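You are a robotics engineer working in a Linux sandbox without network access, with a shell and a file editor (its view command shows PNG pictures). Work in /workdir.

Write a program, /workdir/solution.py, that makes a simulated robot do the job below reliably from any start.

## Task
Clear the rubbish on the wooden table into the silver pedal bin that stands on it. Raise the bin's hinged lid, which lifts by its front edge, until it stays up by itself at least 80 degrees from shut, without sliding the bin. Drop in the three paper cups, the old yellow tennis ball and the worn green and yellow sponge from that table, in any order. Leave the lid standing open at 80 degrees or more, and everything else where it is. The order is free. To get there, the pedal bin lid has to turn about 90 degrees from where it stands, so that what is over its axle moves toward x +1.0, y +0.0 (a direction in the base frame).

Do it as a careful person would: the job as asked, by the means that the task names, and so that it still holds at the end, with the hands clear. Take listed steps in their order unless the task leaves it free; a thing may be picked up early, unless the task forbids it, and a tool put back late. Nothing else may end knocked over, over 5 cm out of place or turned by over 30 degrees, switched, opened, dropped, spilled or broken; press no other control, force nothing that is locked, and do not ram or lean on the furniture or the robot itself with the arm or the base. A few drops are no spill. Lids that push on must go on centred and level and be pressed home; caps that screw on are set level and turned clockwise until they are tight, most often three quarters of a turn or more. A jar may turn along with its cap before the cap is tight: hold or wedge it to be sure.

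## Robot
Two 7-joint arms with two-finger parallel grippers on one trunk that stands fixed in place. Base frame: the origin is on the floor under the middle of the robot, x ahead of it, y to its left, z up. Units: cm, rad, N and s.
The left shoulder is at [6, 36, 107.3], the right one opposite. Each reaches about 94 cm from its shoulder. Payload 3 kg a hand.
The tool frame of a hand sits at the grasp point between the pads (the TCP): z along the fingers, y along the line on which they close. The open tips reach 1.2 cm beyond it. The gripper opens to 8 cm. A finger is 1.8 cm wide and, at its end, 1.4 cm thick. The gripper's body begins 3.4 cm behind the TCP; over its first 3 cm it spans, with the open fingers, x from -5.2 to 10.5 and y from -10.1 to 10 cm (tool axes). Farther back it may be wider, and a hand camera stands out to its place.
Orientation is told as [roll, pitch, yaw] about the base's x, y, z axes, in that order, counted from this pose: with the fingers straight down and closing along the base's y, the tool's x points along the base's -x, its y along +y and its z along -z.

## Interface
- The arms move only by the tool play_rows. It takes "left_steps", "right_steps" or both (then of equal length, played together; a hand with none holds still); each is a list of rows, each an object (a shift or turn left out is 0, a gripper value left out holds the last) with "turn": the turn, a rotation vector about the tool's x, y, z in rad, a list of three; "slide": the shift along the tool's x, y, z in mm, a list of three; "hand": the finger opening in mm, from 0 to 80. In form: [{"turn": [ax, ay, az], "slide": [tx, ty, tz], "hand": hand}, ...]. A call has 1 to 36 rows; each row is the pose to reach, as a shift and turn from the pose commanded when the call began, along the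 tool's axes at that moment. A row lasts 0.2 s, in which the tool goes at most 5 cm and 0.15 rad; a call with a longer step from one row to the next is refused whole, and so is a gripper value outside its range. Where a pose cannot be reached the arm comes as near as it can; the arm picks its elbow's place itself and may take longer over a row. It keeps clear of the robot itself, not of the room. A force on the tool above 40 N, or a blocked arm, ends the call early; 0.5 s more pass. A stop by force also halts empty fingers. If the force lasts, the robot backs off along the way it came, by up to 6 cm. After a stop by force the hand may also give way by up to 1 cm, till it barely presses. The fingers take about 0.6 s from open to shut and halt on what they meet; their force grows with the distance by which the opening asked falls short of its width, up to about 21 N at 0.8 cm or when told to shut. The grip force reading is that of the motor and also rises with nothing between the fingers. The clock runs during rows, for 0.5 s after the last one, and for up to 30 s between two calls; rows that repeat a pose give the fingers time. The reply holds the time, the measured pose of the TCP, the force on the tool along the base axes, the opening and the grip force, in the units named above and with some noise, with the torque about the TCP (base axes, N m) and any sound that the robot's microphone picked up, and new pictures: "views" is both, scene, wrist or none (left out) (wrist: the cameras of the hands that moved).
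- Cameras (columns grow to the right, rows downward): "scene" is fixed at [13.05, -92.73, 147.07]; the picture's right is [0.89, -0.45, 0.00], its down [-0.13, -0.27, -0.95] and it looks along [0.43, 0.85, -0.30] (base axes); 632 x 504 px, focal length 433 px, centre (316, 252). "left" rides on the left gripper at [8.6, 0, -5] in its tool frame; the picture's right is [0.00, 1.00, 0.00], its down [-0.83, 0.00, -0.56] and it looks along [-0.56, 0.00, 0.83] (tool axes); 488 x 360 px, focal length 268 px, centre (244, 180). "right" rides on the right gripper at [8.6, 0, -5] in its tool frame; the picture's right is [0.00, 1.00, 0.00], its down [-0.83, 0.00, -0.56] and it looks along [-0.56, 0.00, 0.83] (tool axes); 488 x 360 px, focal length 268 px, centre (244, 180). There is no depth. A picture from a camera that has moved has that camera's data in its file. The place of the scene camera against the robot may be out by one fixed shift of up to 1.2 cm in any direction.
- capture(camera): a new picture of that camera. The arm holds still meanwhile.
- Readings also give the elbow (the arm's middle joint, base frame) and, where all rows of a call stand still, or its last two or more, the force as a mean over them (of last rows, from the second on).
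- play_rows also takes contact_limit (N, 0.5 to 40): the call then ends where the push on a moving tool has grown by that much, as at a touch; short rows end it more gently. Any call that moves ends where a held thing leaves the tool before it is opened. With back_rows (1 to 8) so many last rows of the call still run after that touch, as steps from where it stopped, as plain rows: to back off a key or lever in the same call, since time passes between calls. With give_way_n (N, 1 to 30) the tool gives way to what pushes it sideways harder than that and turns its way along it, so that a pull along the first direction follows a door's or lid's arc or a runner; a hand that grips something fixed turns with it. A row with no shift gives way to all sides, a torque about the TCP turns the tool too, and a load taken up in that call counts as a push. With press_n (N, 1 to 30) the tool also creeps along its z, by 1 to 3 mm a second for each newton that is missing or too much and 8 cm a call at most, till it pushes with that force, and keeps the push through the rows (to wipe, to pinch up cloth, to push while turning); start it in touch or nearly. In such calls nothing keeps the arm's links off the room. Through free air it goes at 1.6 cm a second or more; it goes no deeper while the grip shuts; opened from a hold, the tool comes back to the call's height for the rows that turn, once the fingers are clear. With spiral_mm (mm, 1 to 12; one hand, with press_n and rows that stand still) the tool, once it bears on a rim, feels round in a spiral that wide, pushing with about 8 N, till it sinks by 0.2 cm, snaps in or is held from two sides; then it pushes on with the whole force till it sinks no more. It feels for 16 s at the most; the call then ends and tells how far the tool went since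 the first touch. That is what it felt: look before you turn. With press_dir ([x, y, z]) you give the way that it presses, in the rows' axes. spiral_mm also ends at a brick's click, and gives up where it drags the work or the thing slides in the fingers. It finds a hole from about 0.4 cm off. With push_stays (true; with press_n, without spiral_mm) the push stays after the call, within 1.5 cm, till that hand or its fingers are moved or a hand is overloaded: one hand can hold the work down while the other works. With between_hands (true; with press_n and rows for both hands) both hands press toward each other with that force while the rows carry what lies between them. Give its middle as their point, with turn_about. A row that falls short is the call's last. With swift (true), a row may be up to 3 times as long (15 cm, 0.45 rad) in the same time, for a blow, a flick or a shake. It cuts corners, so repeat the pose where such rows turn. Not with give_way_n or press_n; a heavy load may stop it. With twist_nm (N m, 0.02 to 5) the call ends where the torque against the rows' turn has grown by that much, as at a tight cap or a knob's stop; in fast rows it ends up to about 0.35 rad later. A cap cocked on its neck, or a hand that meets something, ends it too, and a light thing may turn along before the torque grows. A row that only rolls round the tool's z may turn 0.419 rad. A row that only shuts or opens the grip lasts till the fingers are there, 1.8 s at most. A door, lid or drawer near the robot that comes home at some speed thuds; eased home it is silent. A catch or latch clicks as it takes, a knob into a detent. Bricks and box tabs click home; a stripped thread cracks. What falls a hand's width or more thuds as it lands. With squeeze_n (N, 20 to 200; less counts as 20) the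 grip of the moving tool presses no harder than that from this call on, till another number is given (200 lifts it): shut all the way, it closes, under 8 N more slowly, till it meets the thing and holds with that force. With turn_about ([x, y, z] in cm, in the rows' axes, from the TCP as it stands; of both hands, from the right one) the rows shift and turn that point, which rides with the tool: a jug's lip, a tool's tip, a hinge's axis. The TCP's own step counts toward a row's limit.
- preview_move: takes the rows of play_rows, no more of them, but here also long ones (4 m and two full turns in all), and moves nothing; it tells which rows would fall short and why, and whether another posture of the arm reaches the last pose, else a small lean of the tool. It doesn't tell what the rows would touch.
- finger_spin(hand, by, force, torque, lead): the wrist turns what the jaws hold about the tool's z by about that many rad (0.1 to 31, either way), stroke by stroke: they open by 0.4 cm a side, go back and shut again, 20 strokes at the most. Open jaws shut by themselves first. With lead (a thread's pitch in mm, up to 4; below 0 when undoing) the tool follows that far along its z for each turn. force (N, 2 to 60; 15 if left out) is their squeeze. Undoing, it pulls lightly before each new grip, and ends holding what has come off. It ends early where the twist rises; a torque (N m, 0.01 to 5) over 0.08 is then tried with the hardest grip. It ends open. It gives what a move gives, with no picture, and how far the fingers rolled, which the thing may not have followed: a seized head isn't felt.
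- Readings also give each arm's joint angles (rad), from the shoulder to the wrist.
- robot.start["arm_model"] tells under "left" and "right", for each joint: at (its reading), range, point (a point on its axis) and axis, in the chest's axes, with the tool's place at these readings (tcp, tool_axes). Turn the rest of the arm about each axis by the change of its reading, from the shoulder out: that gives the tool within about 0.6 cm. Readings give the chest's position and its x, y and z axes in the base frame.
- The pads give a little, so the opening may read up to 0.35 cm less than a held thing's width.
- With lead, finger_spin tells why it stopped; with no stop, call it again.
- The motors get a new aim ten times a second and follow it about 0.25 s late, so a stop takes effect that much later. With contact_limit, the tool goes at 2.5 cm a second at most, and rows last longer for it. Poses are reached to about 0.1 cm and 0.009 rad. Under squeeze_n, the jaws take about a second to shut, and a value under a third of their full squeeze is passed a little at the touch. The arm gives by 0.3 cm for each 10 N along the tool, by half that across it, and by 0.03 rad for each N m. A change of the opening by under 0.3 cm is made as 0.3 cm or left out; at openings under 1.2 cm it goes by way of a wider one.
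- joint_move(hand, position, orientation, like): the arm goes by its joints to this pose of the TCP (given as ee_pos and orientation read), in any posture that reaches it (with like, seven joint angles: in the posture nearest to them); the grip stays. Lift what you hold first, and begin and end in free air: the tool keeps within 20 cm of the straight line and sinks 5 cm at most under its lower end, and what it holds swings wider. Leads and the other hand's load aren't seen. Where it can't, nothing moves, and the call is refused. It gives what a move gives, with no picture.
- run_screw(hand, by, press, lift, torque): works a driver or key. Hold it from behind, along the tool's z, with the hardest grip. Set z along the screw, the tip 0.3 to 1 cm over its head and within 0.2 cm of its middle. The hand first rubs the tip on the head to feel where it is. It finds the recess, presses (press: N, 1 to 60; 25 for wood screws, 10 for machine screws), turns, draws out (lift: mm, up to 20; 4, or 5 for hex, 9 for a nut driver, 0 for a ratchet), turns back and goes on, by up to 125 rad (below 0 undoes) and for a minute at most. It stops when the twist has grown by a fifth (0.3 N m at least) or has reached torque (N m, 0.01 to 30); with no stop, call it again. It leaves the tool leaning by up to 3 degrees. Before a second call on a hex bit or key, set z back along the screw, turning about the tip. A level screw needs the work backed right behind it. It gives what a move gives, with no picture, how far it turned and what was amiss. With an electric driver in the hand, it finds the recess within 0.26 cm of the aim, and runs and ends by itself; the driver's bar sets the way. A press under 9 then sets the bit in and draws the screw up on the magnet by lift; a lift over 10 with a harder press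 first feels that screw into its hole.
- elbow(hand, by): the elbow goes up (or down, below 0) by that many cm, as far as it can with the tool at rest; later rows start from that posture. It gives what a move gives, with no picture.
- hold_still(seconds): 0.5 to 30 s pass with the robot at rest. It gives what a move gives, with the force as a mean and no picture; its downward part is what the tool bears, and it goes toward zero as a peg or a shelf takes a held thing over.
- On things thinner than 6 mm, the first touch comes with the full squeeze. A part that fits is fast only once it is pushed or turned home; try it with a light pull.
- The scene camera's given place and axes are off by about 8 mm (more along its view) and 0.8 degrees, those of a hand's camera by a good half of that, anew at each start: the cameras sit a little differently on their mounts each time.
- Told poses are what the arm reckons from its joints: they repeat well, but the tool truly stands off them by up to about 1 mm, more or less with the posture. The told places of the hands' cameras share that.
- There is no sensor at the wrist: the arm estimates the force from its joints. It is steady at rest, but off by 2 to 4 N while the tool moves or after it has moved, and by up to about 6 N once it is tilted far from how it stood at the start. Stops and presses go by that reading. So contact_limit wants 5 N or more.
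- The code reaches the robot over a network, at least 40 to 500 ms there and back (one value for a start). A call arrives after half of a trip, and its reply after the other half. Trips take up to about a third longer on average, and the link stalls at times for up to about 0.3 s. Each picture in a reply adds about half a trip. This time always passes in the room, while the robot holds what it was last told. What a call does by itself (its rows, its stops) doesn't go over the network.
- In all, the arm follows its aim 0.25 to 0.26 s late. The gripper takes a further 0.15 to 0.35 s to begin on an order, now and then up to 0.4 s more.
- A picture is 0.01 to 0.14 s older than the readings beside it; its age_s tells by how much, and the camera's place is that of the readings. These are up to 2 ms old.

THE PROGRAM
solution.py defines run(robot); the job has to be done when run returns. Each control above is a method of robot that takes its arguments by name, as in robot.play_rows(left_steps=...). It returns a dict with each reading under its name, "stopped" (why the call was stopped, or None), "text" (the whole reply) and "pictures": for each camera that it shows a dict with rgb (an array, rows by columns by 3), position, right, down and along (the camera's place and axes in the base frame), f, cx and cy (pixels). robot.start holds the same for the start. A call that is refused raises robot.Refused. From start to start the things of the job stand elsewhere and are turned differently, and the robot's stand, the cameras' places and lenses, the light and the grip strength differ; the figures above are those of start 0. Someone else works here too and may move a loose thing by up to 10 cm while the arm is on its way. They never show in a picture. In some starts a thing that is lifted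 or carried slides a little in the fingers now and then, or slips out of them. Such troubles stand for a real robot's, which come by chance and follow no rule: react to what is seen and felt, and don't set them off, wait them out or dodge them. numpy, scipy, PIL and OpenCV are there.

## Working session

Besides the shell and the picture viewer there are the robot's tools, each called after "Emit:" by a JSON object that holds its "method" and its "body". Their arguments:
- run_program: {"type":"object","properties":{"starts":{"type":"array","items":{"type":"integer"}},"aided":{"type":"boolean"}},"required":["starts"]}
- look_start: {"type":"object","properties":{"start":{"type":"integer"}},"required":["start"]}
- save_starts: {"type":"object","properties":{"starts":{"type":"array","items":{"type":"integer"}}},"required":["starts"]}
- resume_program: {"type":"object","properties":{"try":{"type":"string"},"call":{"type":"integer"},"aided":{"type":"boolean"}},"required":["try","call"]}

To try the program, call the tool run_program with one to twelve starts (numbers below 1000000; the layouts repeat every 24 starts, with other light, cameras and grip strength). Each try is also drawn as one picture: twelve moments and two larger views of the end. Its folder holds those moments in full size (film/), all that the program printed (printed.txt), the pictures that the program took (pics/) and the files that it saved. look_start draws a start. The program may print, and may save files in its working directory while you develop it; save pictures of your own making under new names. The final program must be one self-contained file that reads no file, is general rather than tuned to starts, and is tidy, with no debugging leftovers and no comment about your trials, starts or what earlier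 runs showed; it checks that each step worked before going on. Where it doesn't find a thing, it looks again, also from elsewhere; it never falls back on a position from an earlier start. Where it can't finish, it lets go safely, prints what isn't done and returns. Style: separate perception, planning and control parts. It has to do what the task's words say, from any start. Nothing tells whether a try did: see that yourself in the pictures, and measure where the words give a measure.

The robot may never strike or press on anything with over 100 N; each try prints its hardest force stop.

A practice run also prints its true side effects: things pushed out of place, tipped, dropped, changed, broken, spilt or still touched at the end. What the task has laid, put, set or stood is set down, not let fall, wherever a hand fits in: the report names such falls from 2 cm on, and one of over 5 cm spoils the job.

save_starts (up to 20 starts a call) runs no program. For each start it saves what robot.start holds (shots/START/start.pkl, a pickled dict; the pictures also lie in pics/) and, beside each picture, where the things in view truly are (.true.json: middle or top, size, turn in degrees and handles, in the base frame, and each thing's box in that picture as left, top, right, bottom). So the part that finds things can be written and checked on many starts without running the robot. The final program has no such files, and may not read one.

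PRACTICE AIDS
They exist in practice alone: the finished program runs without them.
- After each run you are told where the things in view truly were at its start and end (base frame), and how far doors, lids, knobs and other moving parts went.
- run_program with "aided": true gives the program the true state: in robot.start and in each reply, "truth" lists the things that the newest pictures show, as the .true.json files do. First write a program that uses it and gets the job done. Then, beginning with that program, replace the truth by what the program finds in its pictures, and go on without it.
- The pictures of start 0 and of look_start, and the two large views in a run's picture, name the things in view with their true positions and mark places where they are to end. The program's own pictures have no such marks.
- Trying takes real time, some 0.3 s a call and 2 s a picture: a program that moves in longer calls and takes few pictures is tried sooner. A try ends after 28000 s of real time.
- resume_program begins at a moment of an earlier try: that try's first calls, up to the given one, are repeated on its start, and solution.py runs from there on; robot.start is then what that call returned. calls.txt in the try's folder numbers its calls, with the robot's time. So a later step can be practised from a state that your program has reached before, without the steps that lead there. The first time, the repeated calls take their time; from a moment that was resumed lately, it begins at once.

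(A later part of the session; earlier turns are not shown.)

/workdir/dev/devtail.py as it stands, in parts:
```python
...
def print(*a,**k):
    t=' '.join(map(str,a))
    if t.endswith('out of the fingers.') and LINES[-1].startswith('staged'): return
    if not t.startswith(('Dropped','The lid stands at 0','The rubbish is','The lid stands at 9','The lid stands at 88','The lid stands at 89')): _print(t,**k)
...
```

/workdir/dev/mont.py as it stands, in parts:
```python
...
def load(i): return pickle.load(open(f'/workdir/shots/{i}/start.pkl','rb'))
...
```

View /workdir/dev/m0.png

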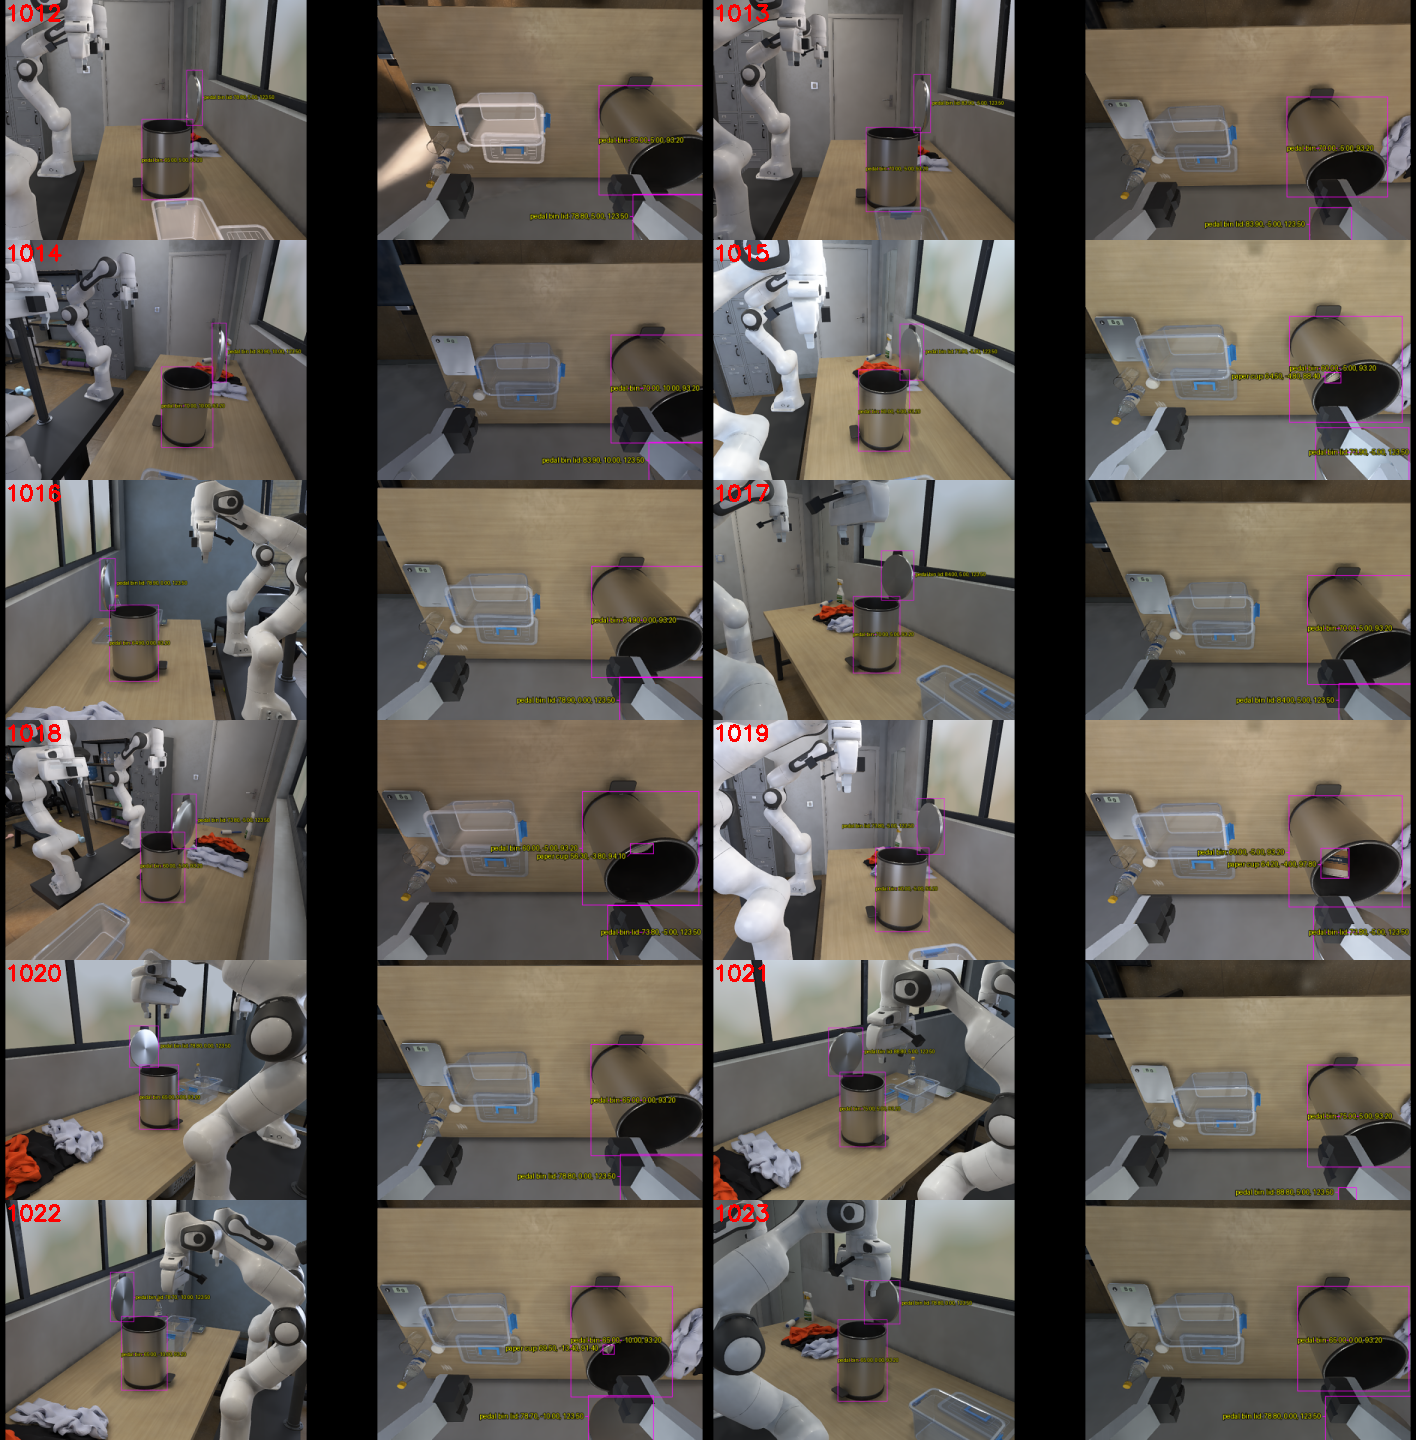

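View /workdir/dev/m1.png

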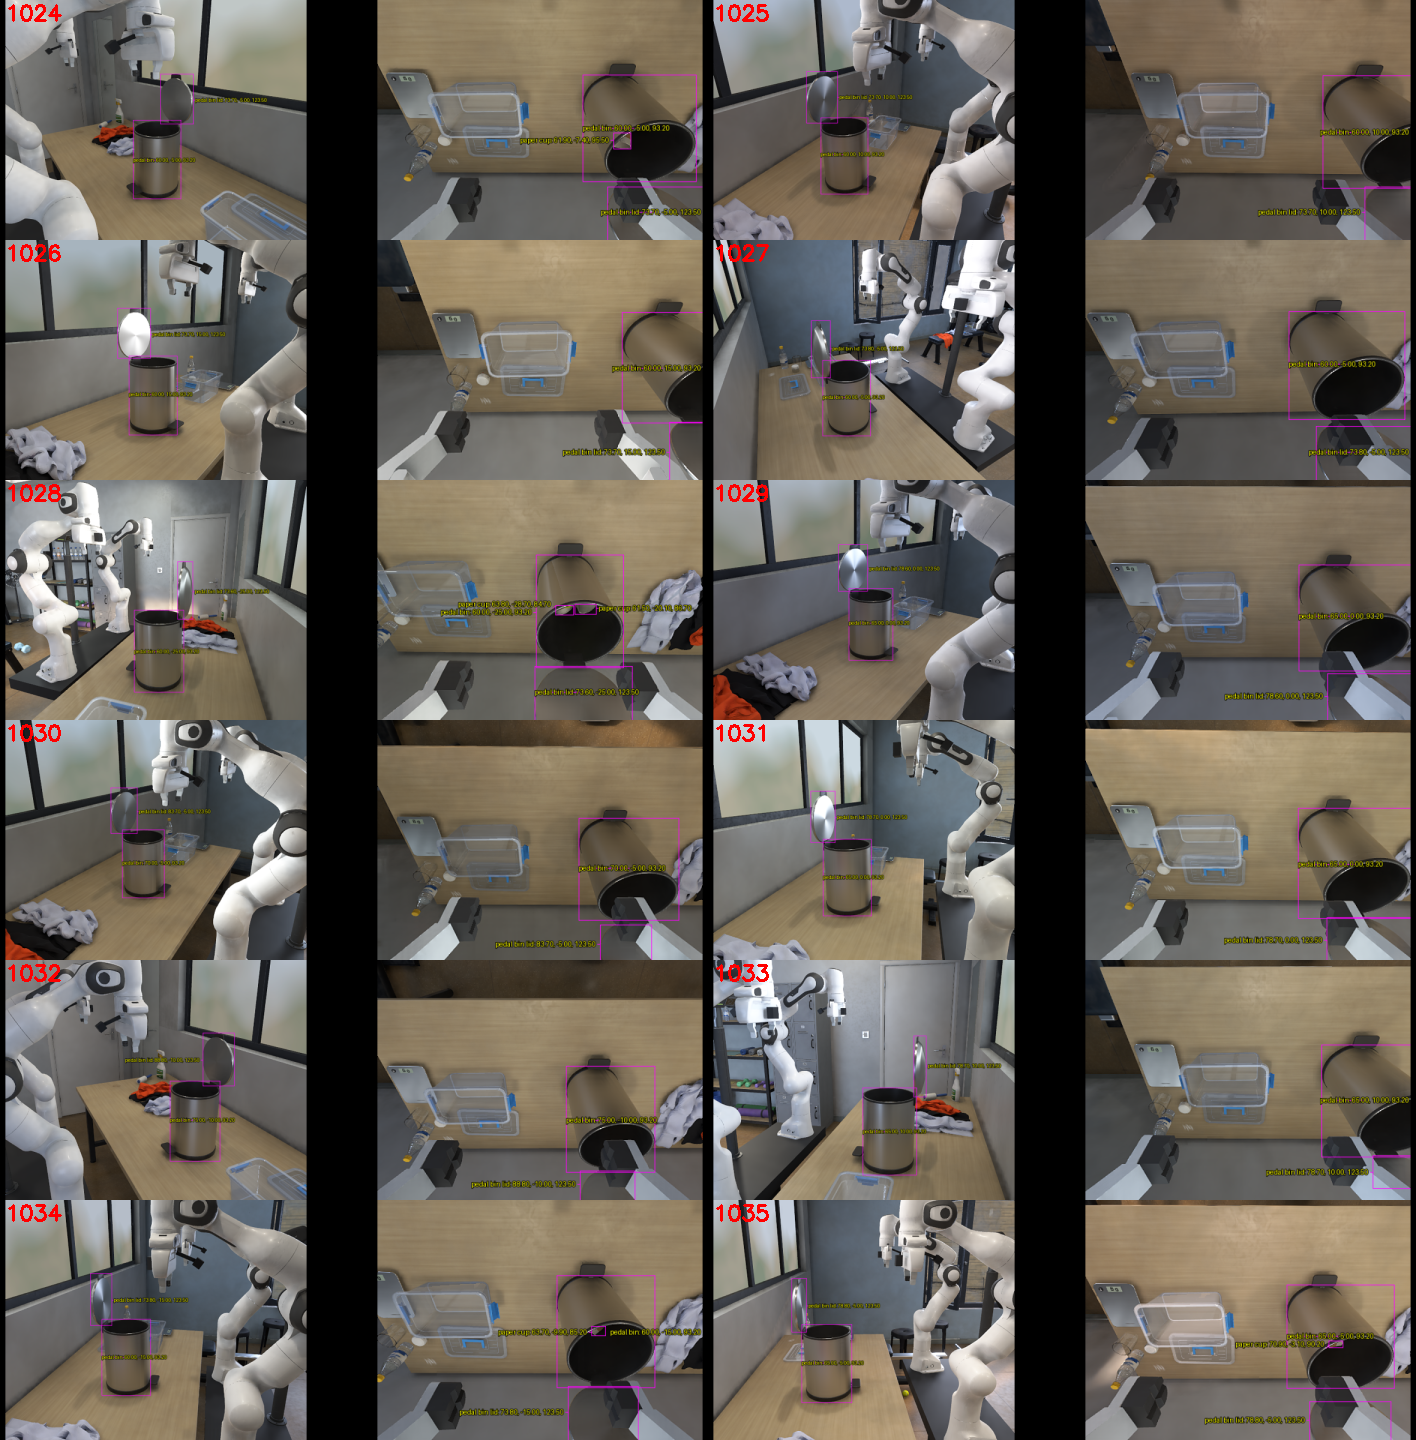

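```bash
cd /workdir/runs; cmp ../solution.py ../dev/final_v2.py && cmp ../solution.py 060_start1035/solution.py && echo same; python3 - <<'E'
import cv2,glob,json,numpy as np
f=sorted(glob.glob('060_start1035/film/*.png')); a,b=[cv2.resize(cv2.imread(x),(488,360)) for x in (f[0],f[-1])]
T=[cv2.putText(a,'1035 first',(5,20),0,.7,(0,0,255),2),cv2.putText(b,'1035 last',(5,20),0,.7,(0,0,255),2)]
for d in ('059_start1013','059_start1014','060_start1030'):
    out=[]
    for p in sorted(glob.glob(d+'/pics/*.json')):
        if 'true' in p: continue
        j=json.load(open(p)); pos=j.get('position')
        if pos and pos[2]<115: out.append((p.split('/')[-1][:-5],np.round(pos).tolist()))
    print(d,out)
cv2.imwrite('/workdir/dev/m2.png',np.hstack(T))
E
```

```text
same
059_start1013 [('058_left', [39.0, -2.0, 96.0]), ('060_left', [39.0, -1.0, 90.0]), ('085_right', [49.0, -28.0, 103.0]), ('087_right', [48.0, -27.0, 97.0]), ('110_right', [58.0, 11.0, 101.0]), ('113_right', [58.0, 13.0, 95.0]), ('134_right', [81.0, -24.0, 103.0]), ('136_right', [80.0, -24.0, 97.0]), ('167_left', [83.0, 17.0, 99.0]), ('169_left', [85.0, 14.0, 94.0]), ('192_right', [85.0, -27.0, 104.0]), ('194_right', [84.0, -25.0, 98.0])]
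059_start1014 [('060_left', [45.0, 34.0, 94.0]), ('062_left', [45.0, 33.0, 88.0]), ('088_left', [51.0, 32.0, 103.0]), ('090_left', [52.0, 32.0, 97.0]), ('114_left', [57.0, -3.0, 103.0]), ('117_left', [56.0, -3.0, 97.0]), ('140_left', [83.0, 31.0, 100.0]), ('142_left', [85.0, 28.0, 94.0]), ('165_right', [71.0, -15.0, 99.0]), ('167_right', [72.0, -15.0, 93.0]), ('192_right', [71.0, -23.0, 99.0]), ('194_right', [72.0, -22.0, 93.0])]
060_start1030 [('060_left', [41.0, 30.0, 98.0]), ('063_left', [40.0, 33.0, 92.0]), ('089_right', [53.0, -33.0, 103.0]), ('091_right', [52.0, -33.0, 97.0]), ('115_right', [48.0, 24.0, 101.0]), ('118_right', [49.0, 23.0, 95.0]), ('145_right', [27.0, 19.0, 98.0]), ('173_right', [59.0, -23.0, 99.0]), ('175_right', [61.0, -25.0, 93.0]), ('198_left', [64.0, 15.0, 101.0]), ('201_left', [64.0, 15.0, 95.0]), ('223_left', [74.0, 25.0, 93.0]), ('225_left', [76.0, 23.0, 87.0])]
```

View /workdir/dev/m2.png

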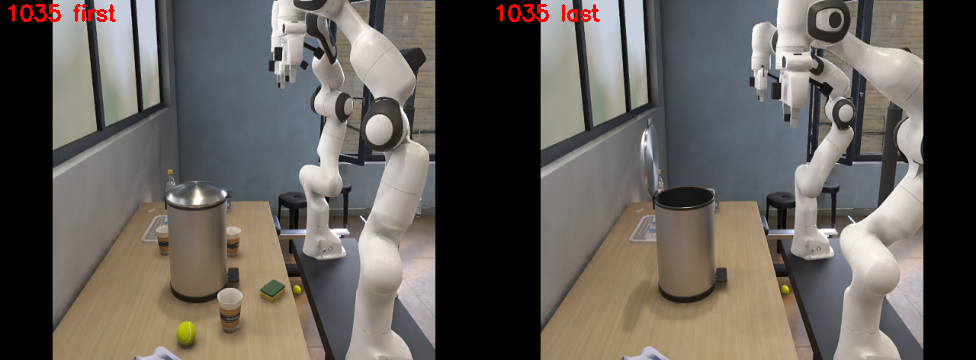

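```bash
cd /workdir/runs; ls 060_start1030/pics/*.png | sed 's/.*\///' | tr '\n' ' '; python3 - <<'E'
import cv2,glob,numpy as np
L=['060_start1030/pics/115_right','060_start1030/pics/118_right','060_start1030/pics/145_right']
L+=[p[:-4] for p in sorted(glob.glob('060_start1030/pics/*.png')) if 119<=int(p.split('/')[-1][:3])<145][:6]
L+=['059_start1014/pics/165_right','059_start1014/pics/167_right','059_start1013/pics/192_right']
T=[cv2.putText(cv2.resize(cv2.imread(p+'.png'),(488,360)),p[9:13]+' '+p.split('/')[-1],(5,20),0,.7,(0,0,255),2) for p in L]
cv2.imwrite('/workdir/dev/m2.png',np.vstack([np.hstack(T[i:i+3]) for i in range(0,12,3)]))
E
```

```text
000_left.png 000_right.png 000_scene.png 001_left.png 004_left.png 006_right.png 009_right.png 011_left.png 012_right.png 014_left.png 018_right.png 023_left.png 027_right.png 029_left.png 030_right.png 034_right.png 045_left.png 050_right.png 052_left.png 053_right.png 060_left.png 063_left.png 081_left.png 082_right.png 089_right.png 091_right.png 108_left.png 109_right.png 115_right.png 118_right.png 122_left.png 123_right.png 126_left.png 128_left.png 130_left.png 134_right.png 136_right.png 138_right.png 145_right.png 150_left.png 151_right.png 153_left.png 155_left.png 158_left.png 162_right.png 164_right.png 166_right.png 173_right.png 175_right.png 192_left.png 193_right.png 198_left.png 201_left.png 216_left.png 217_right.png 223_left.png 225_left.png 241_left.png 242_right.png 244_left.png 247_right.png 
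```

View /workdir/dev/m2.png

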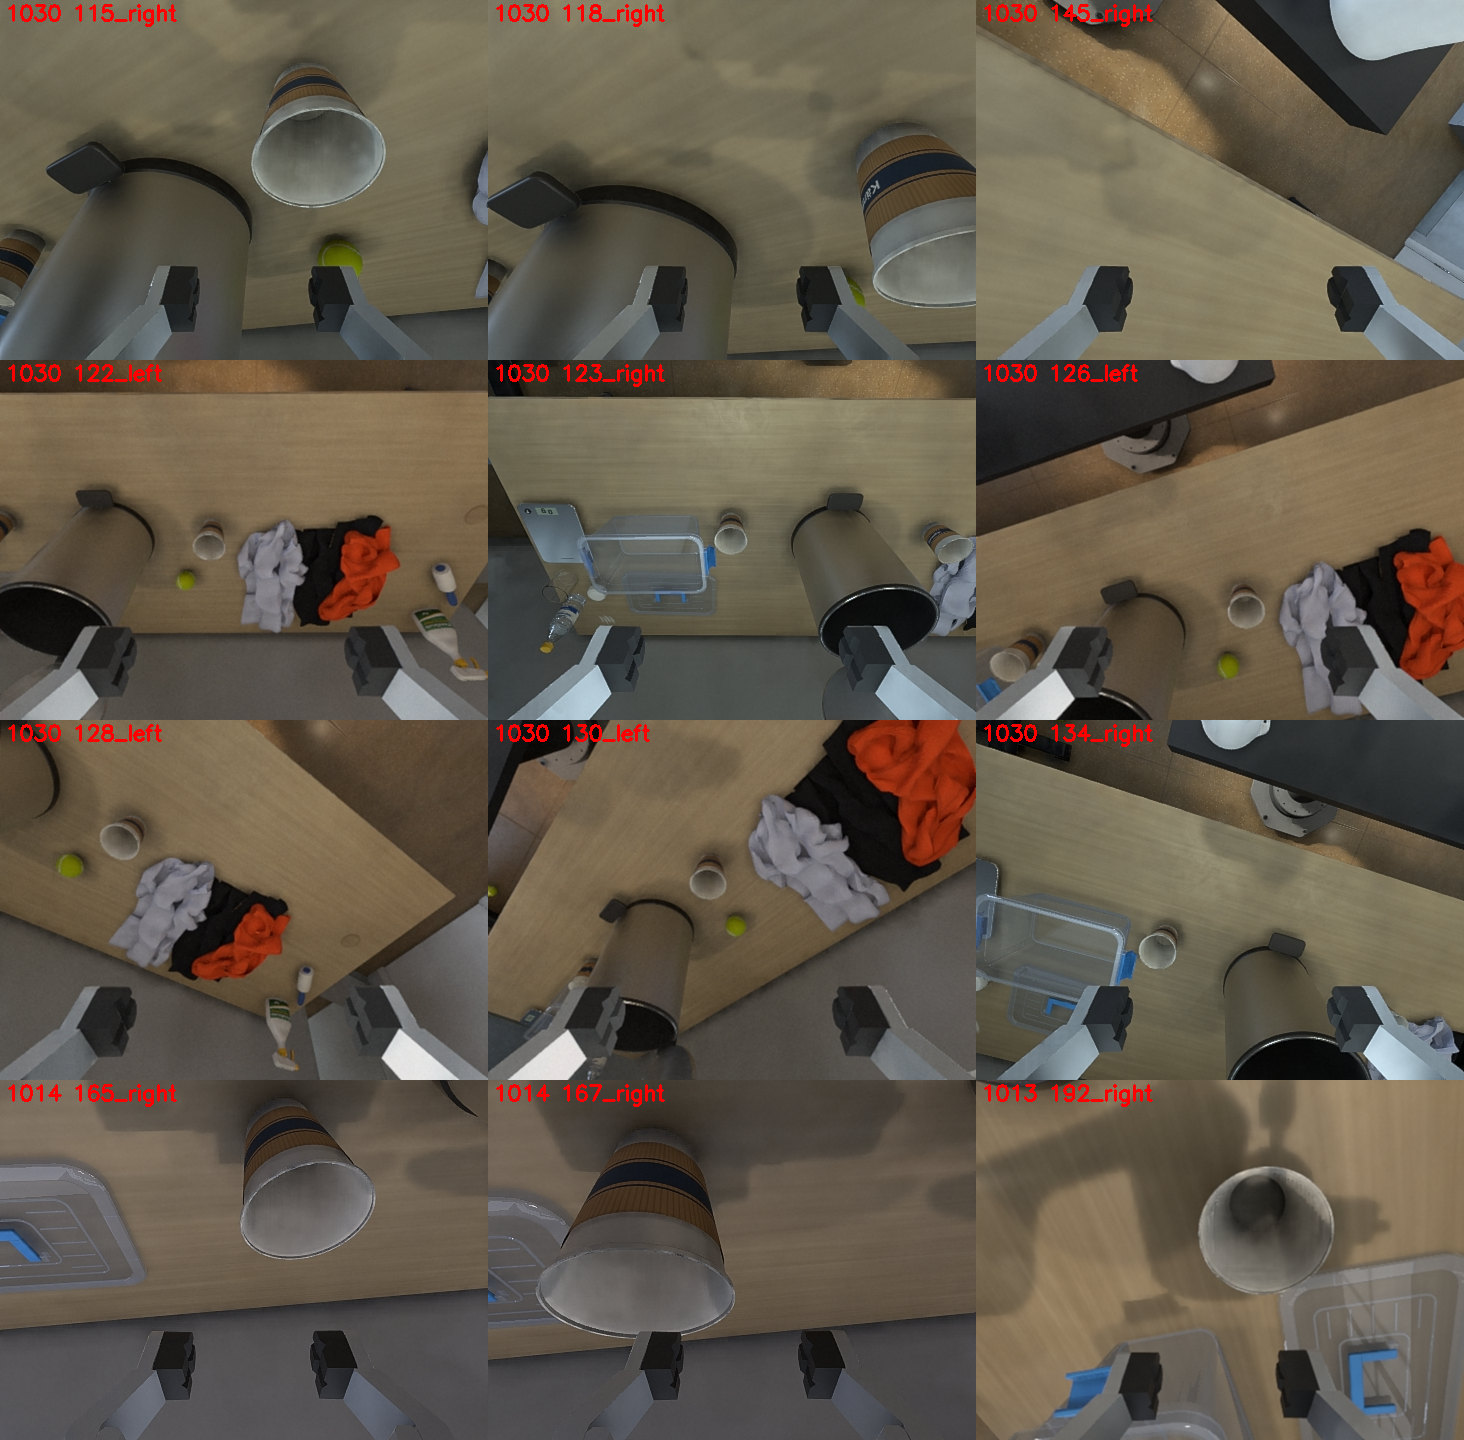

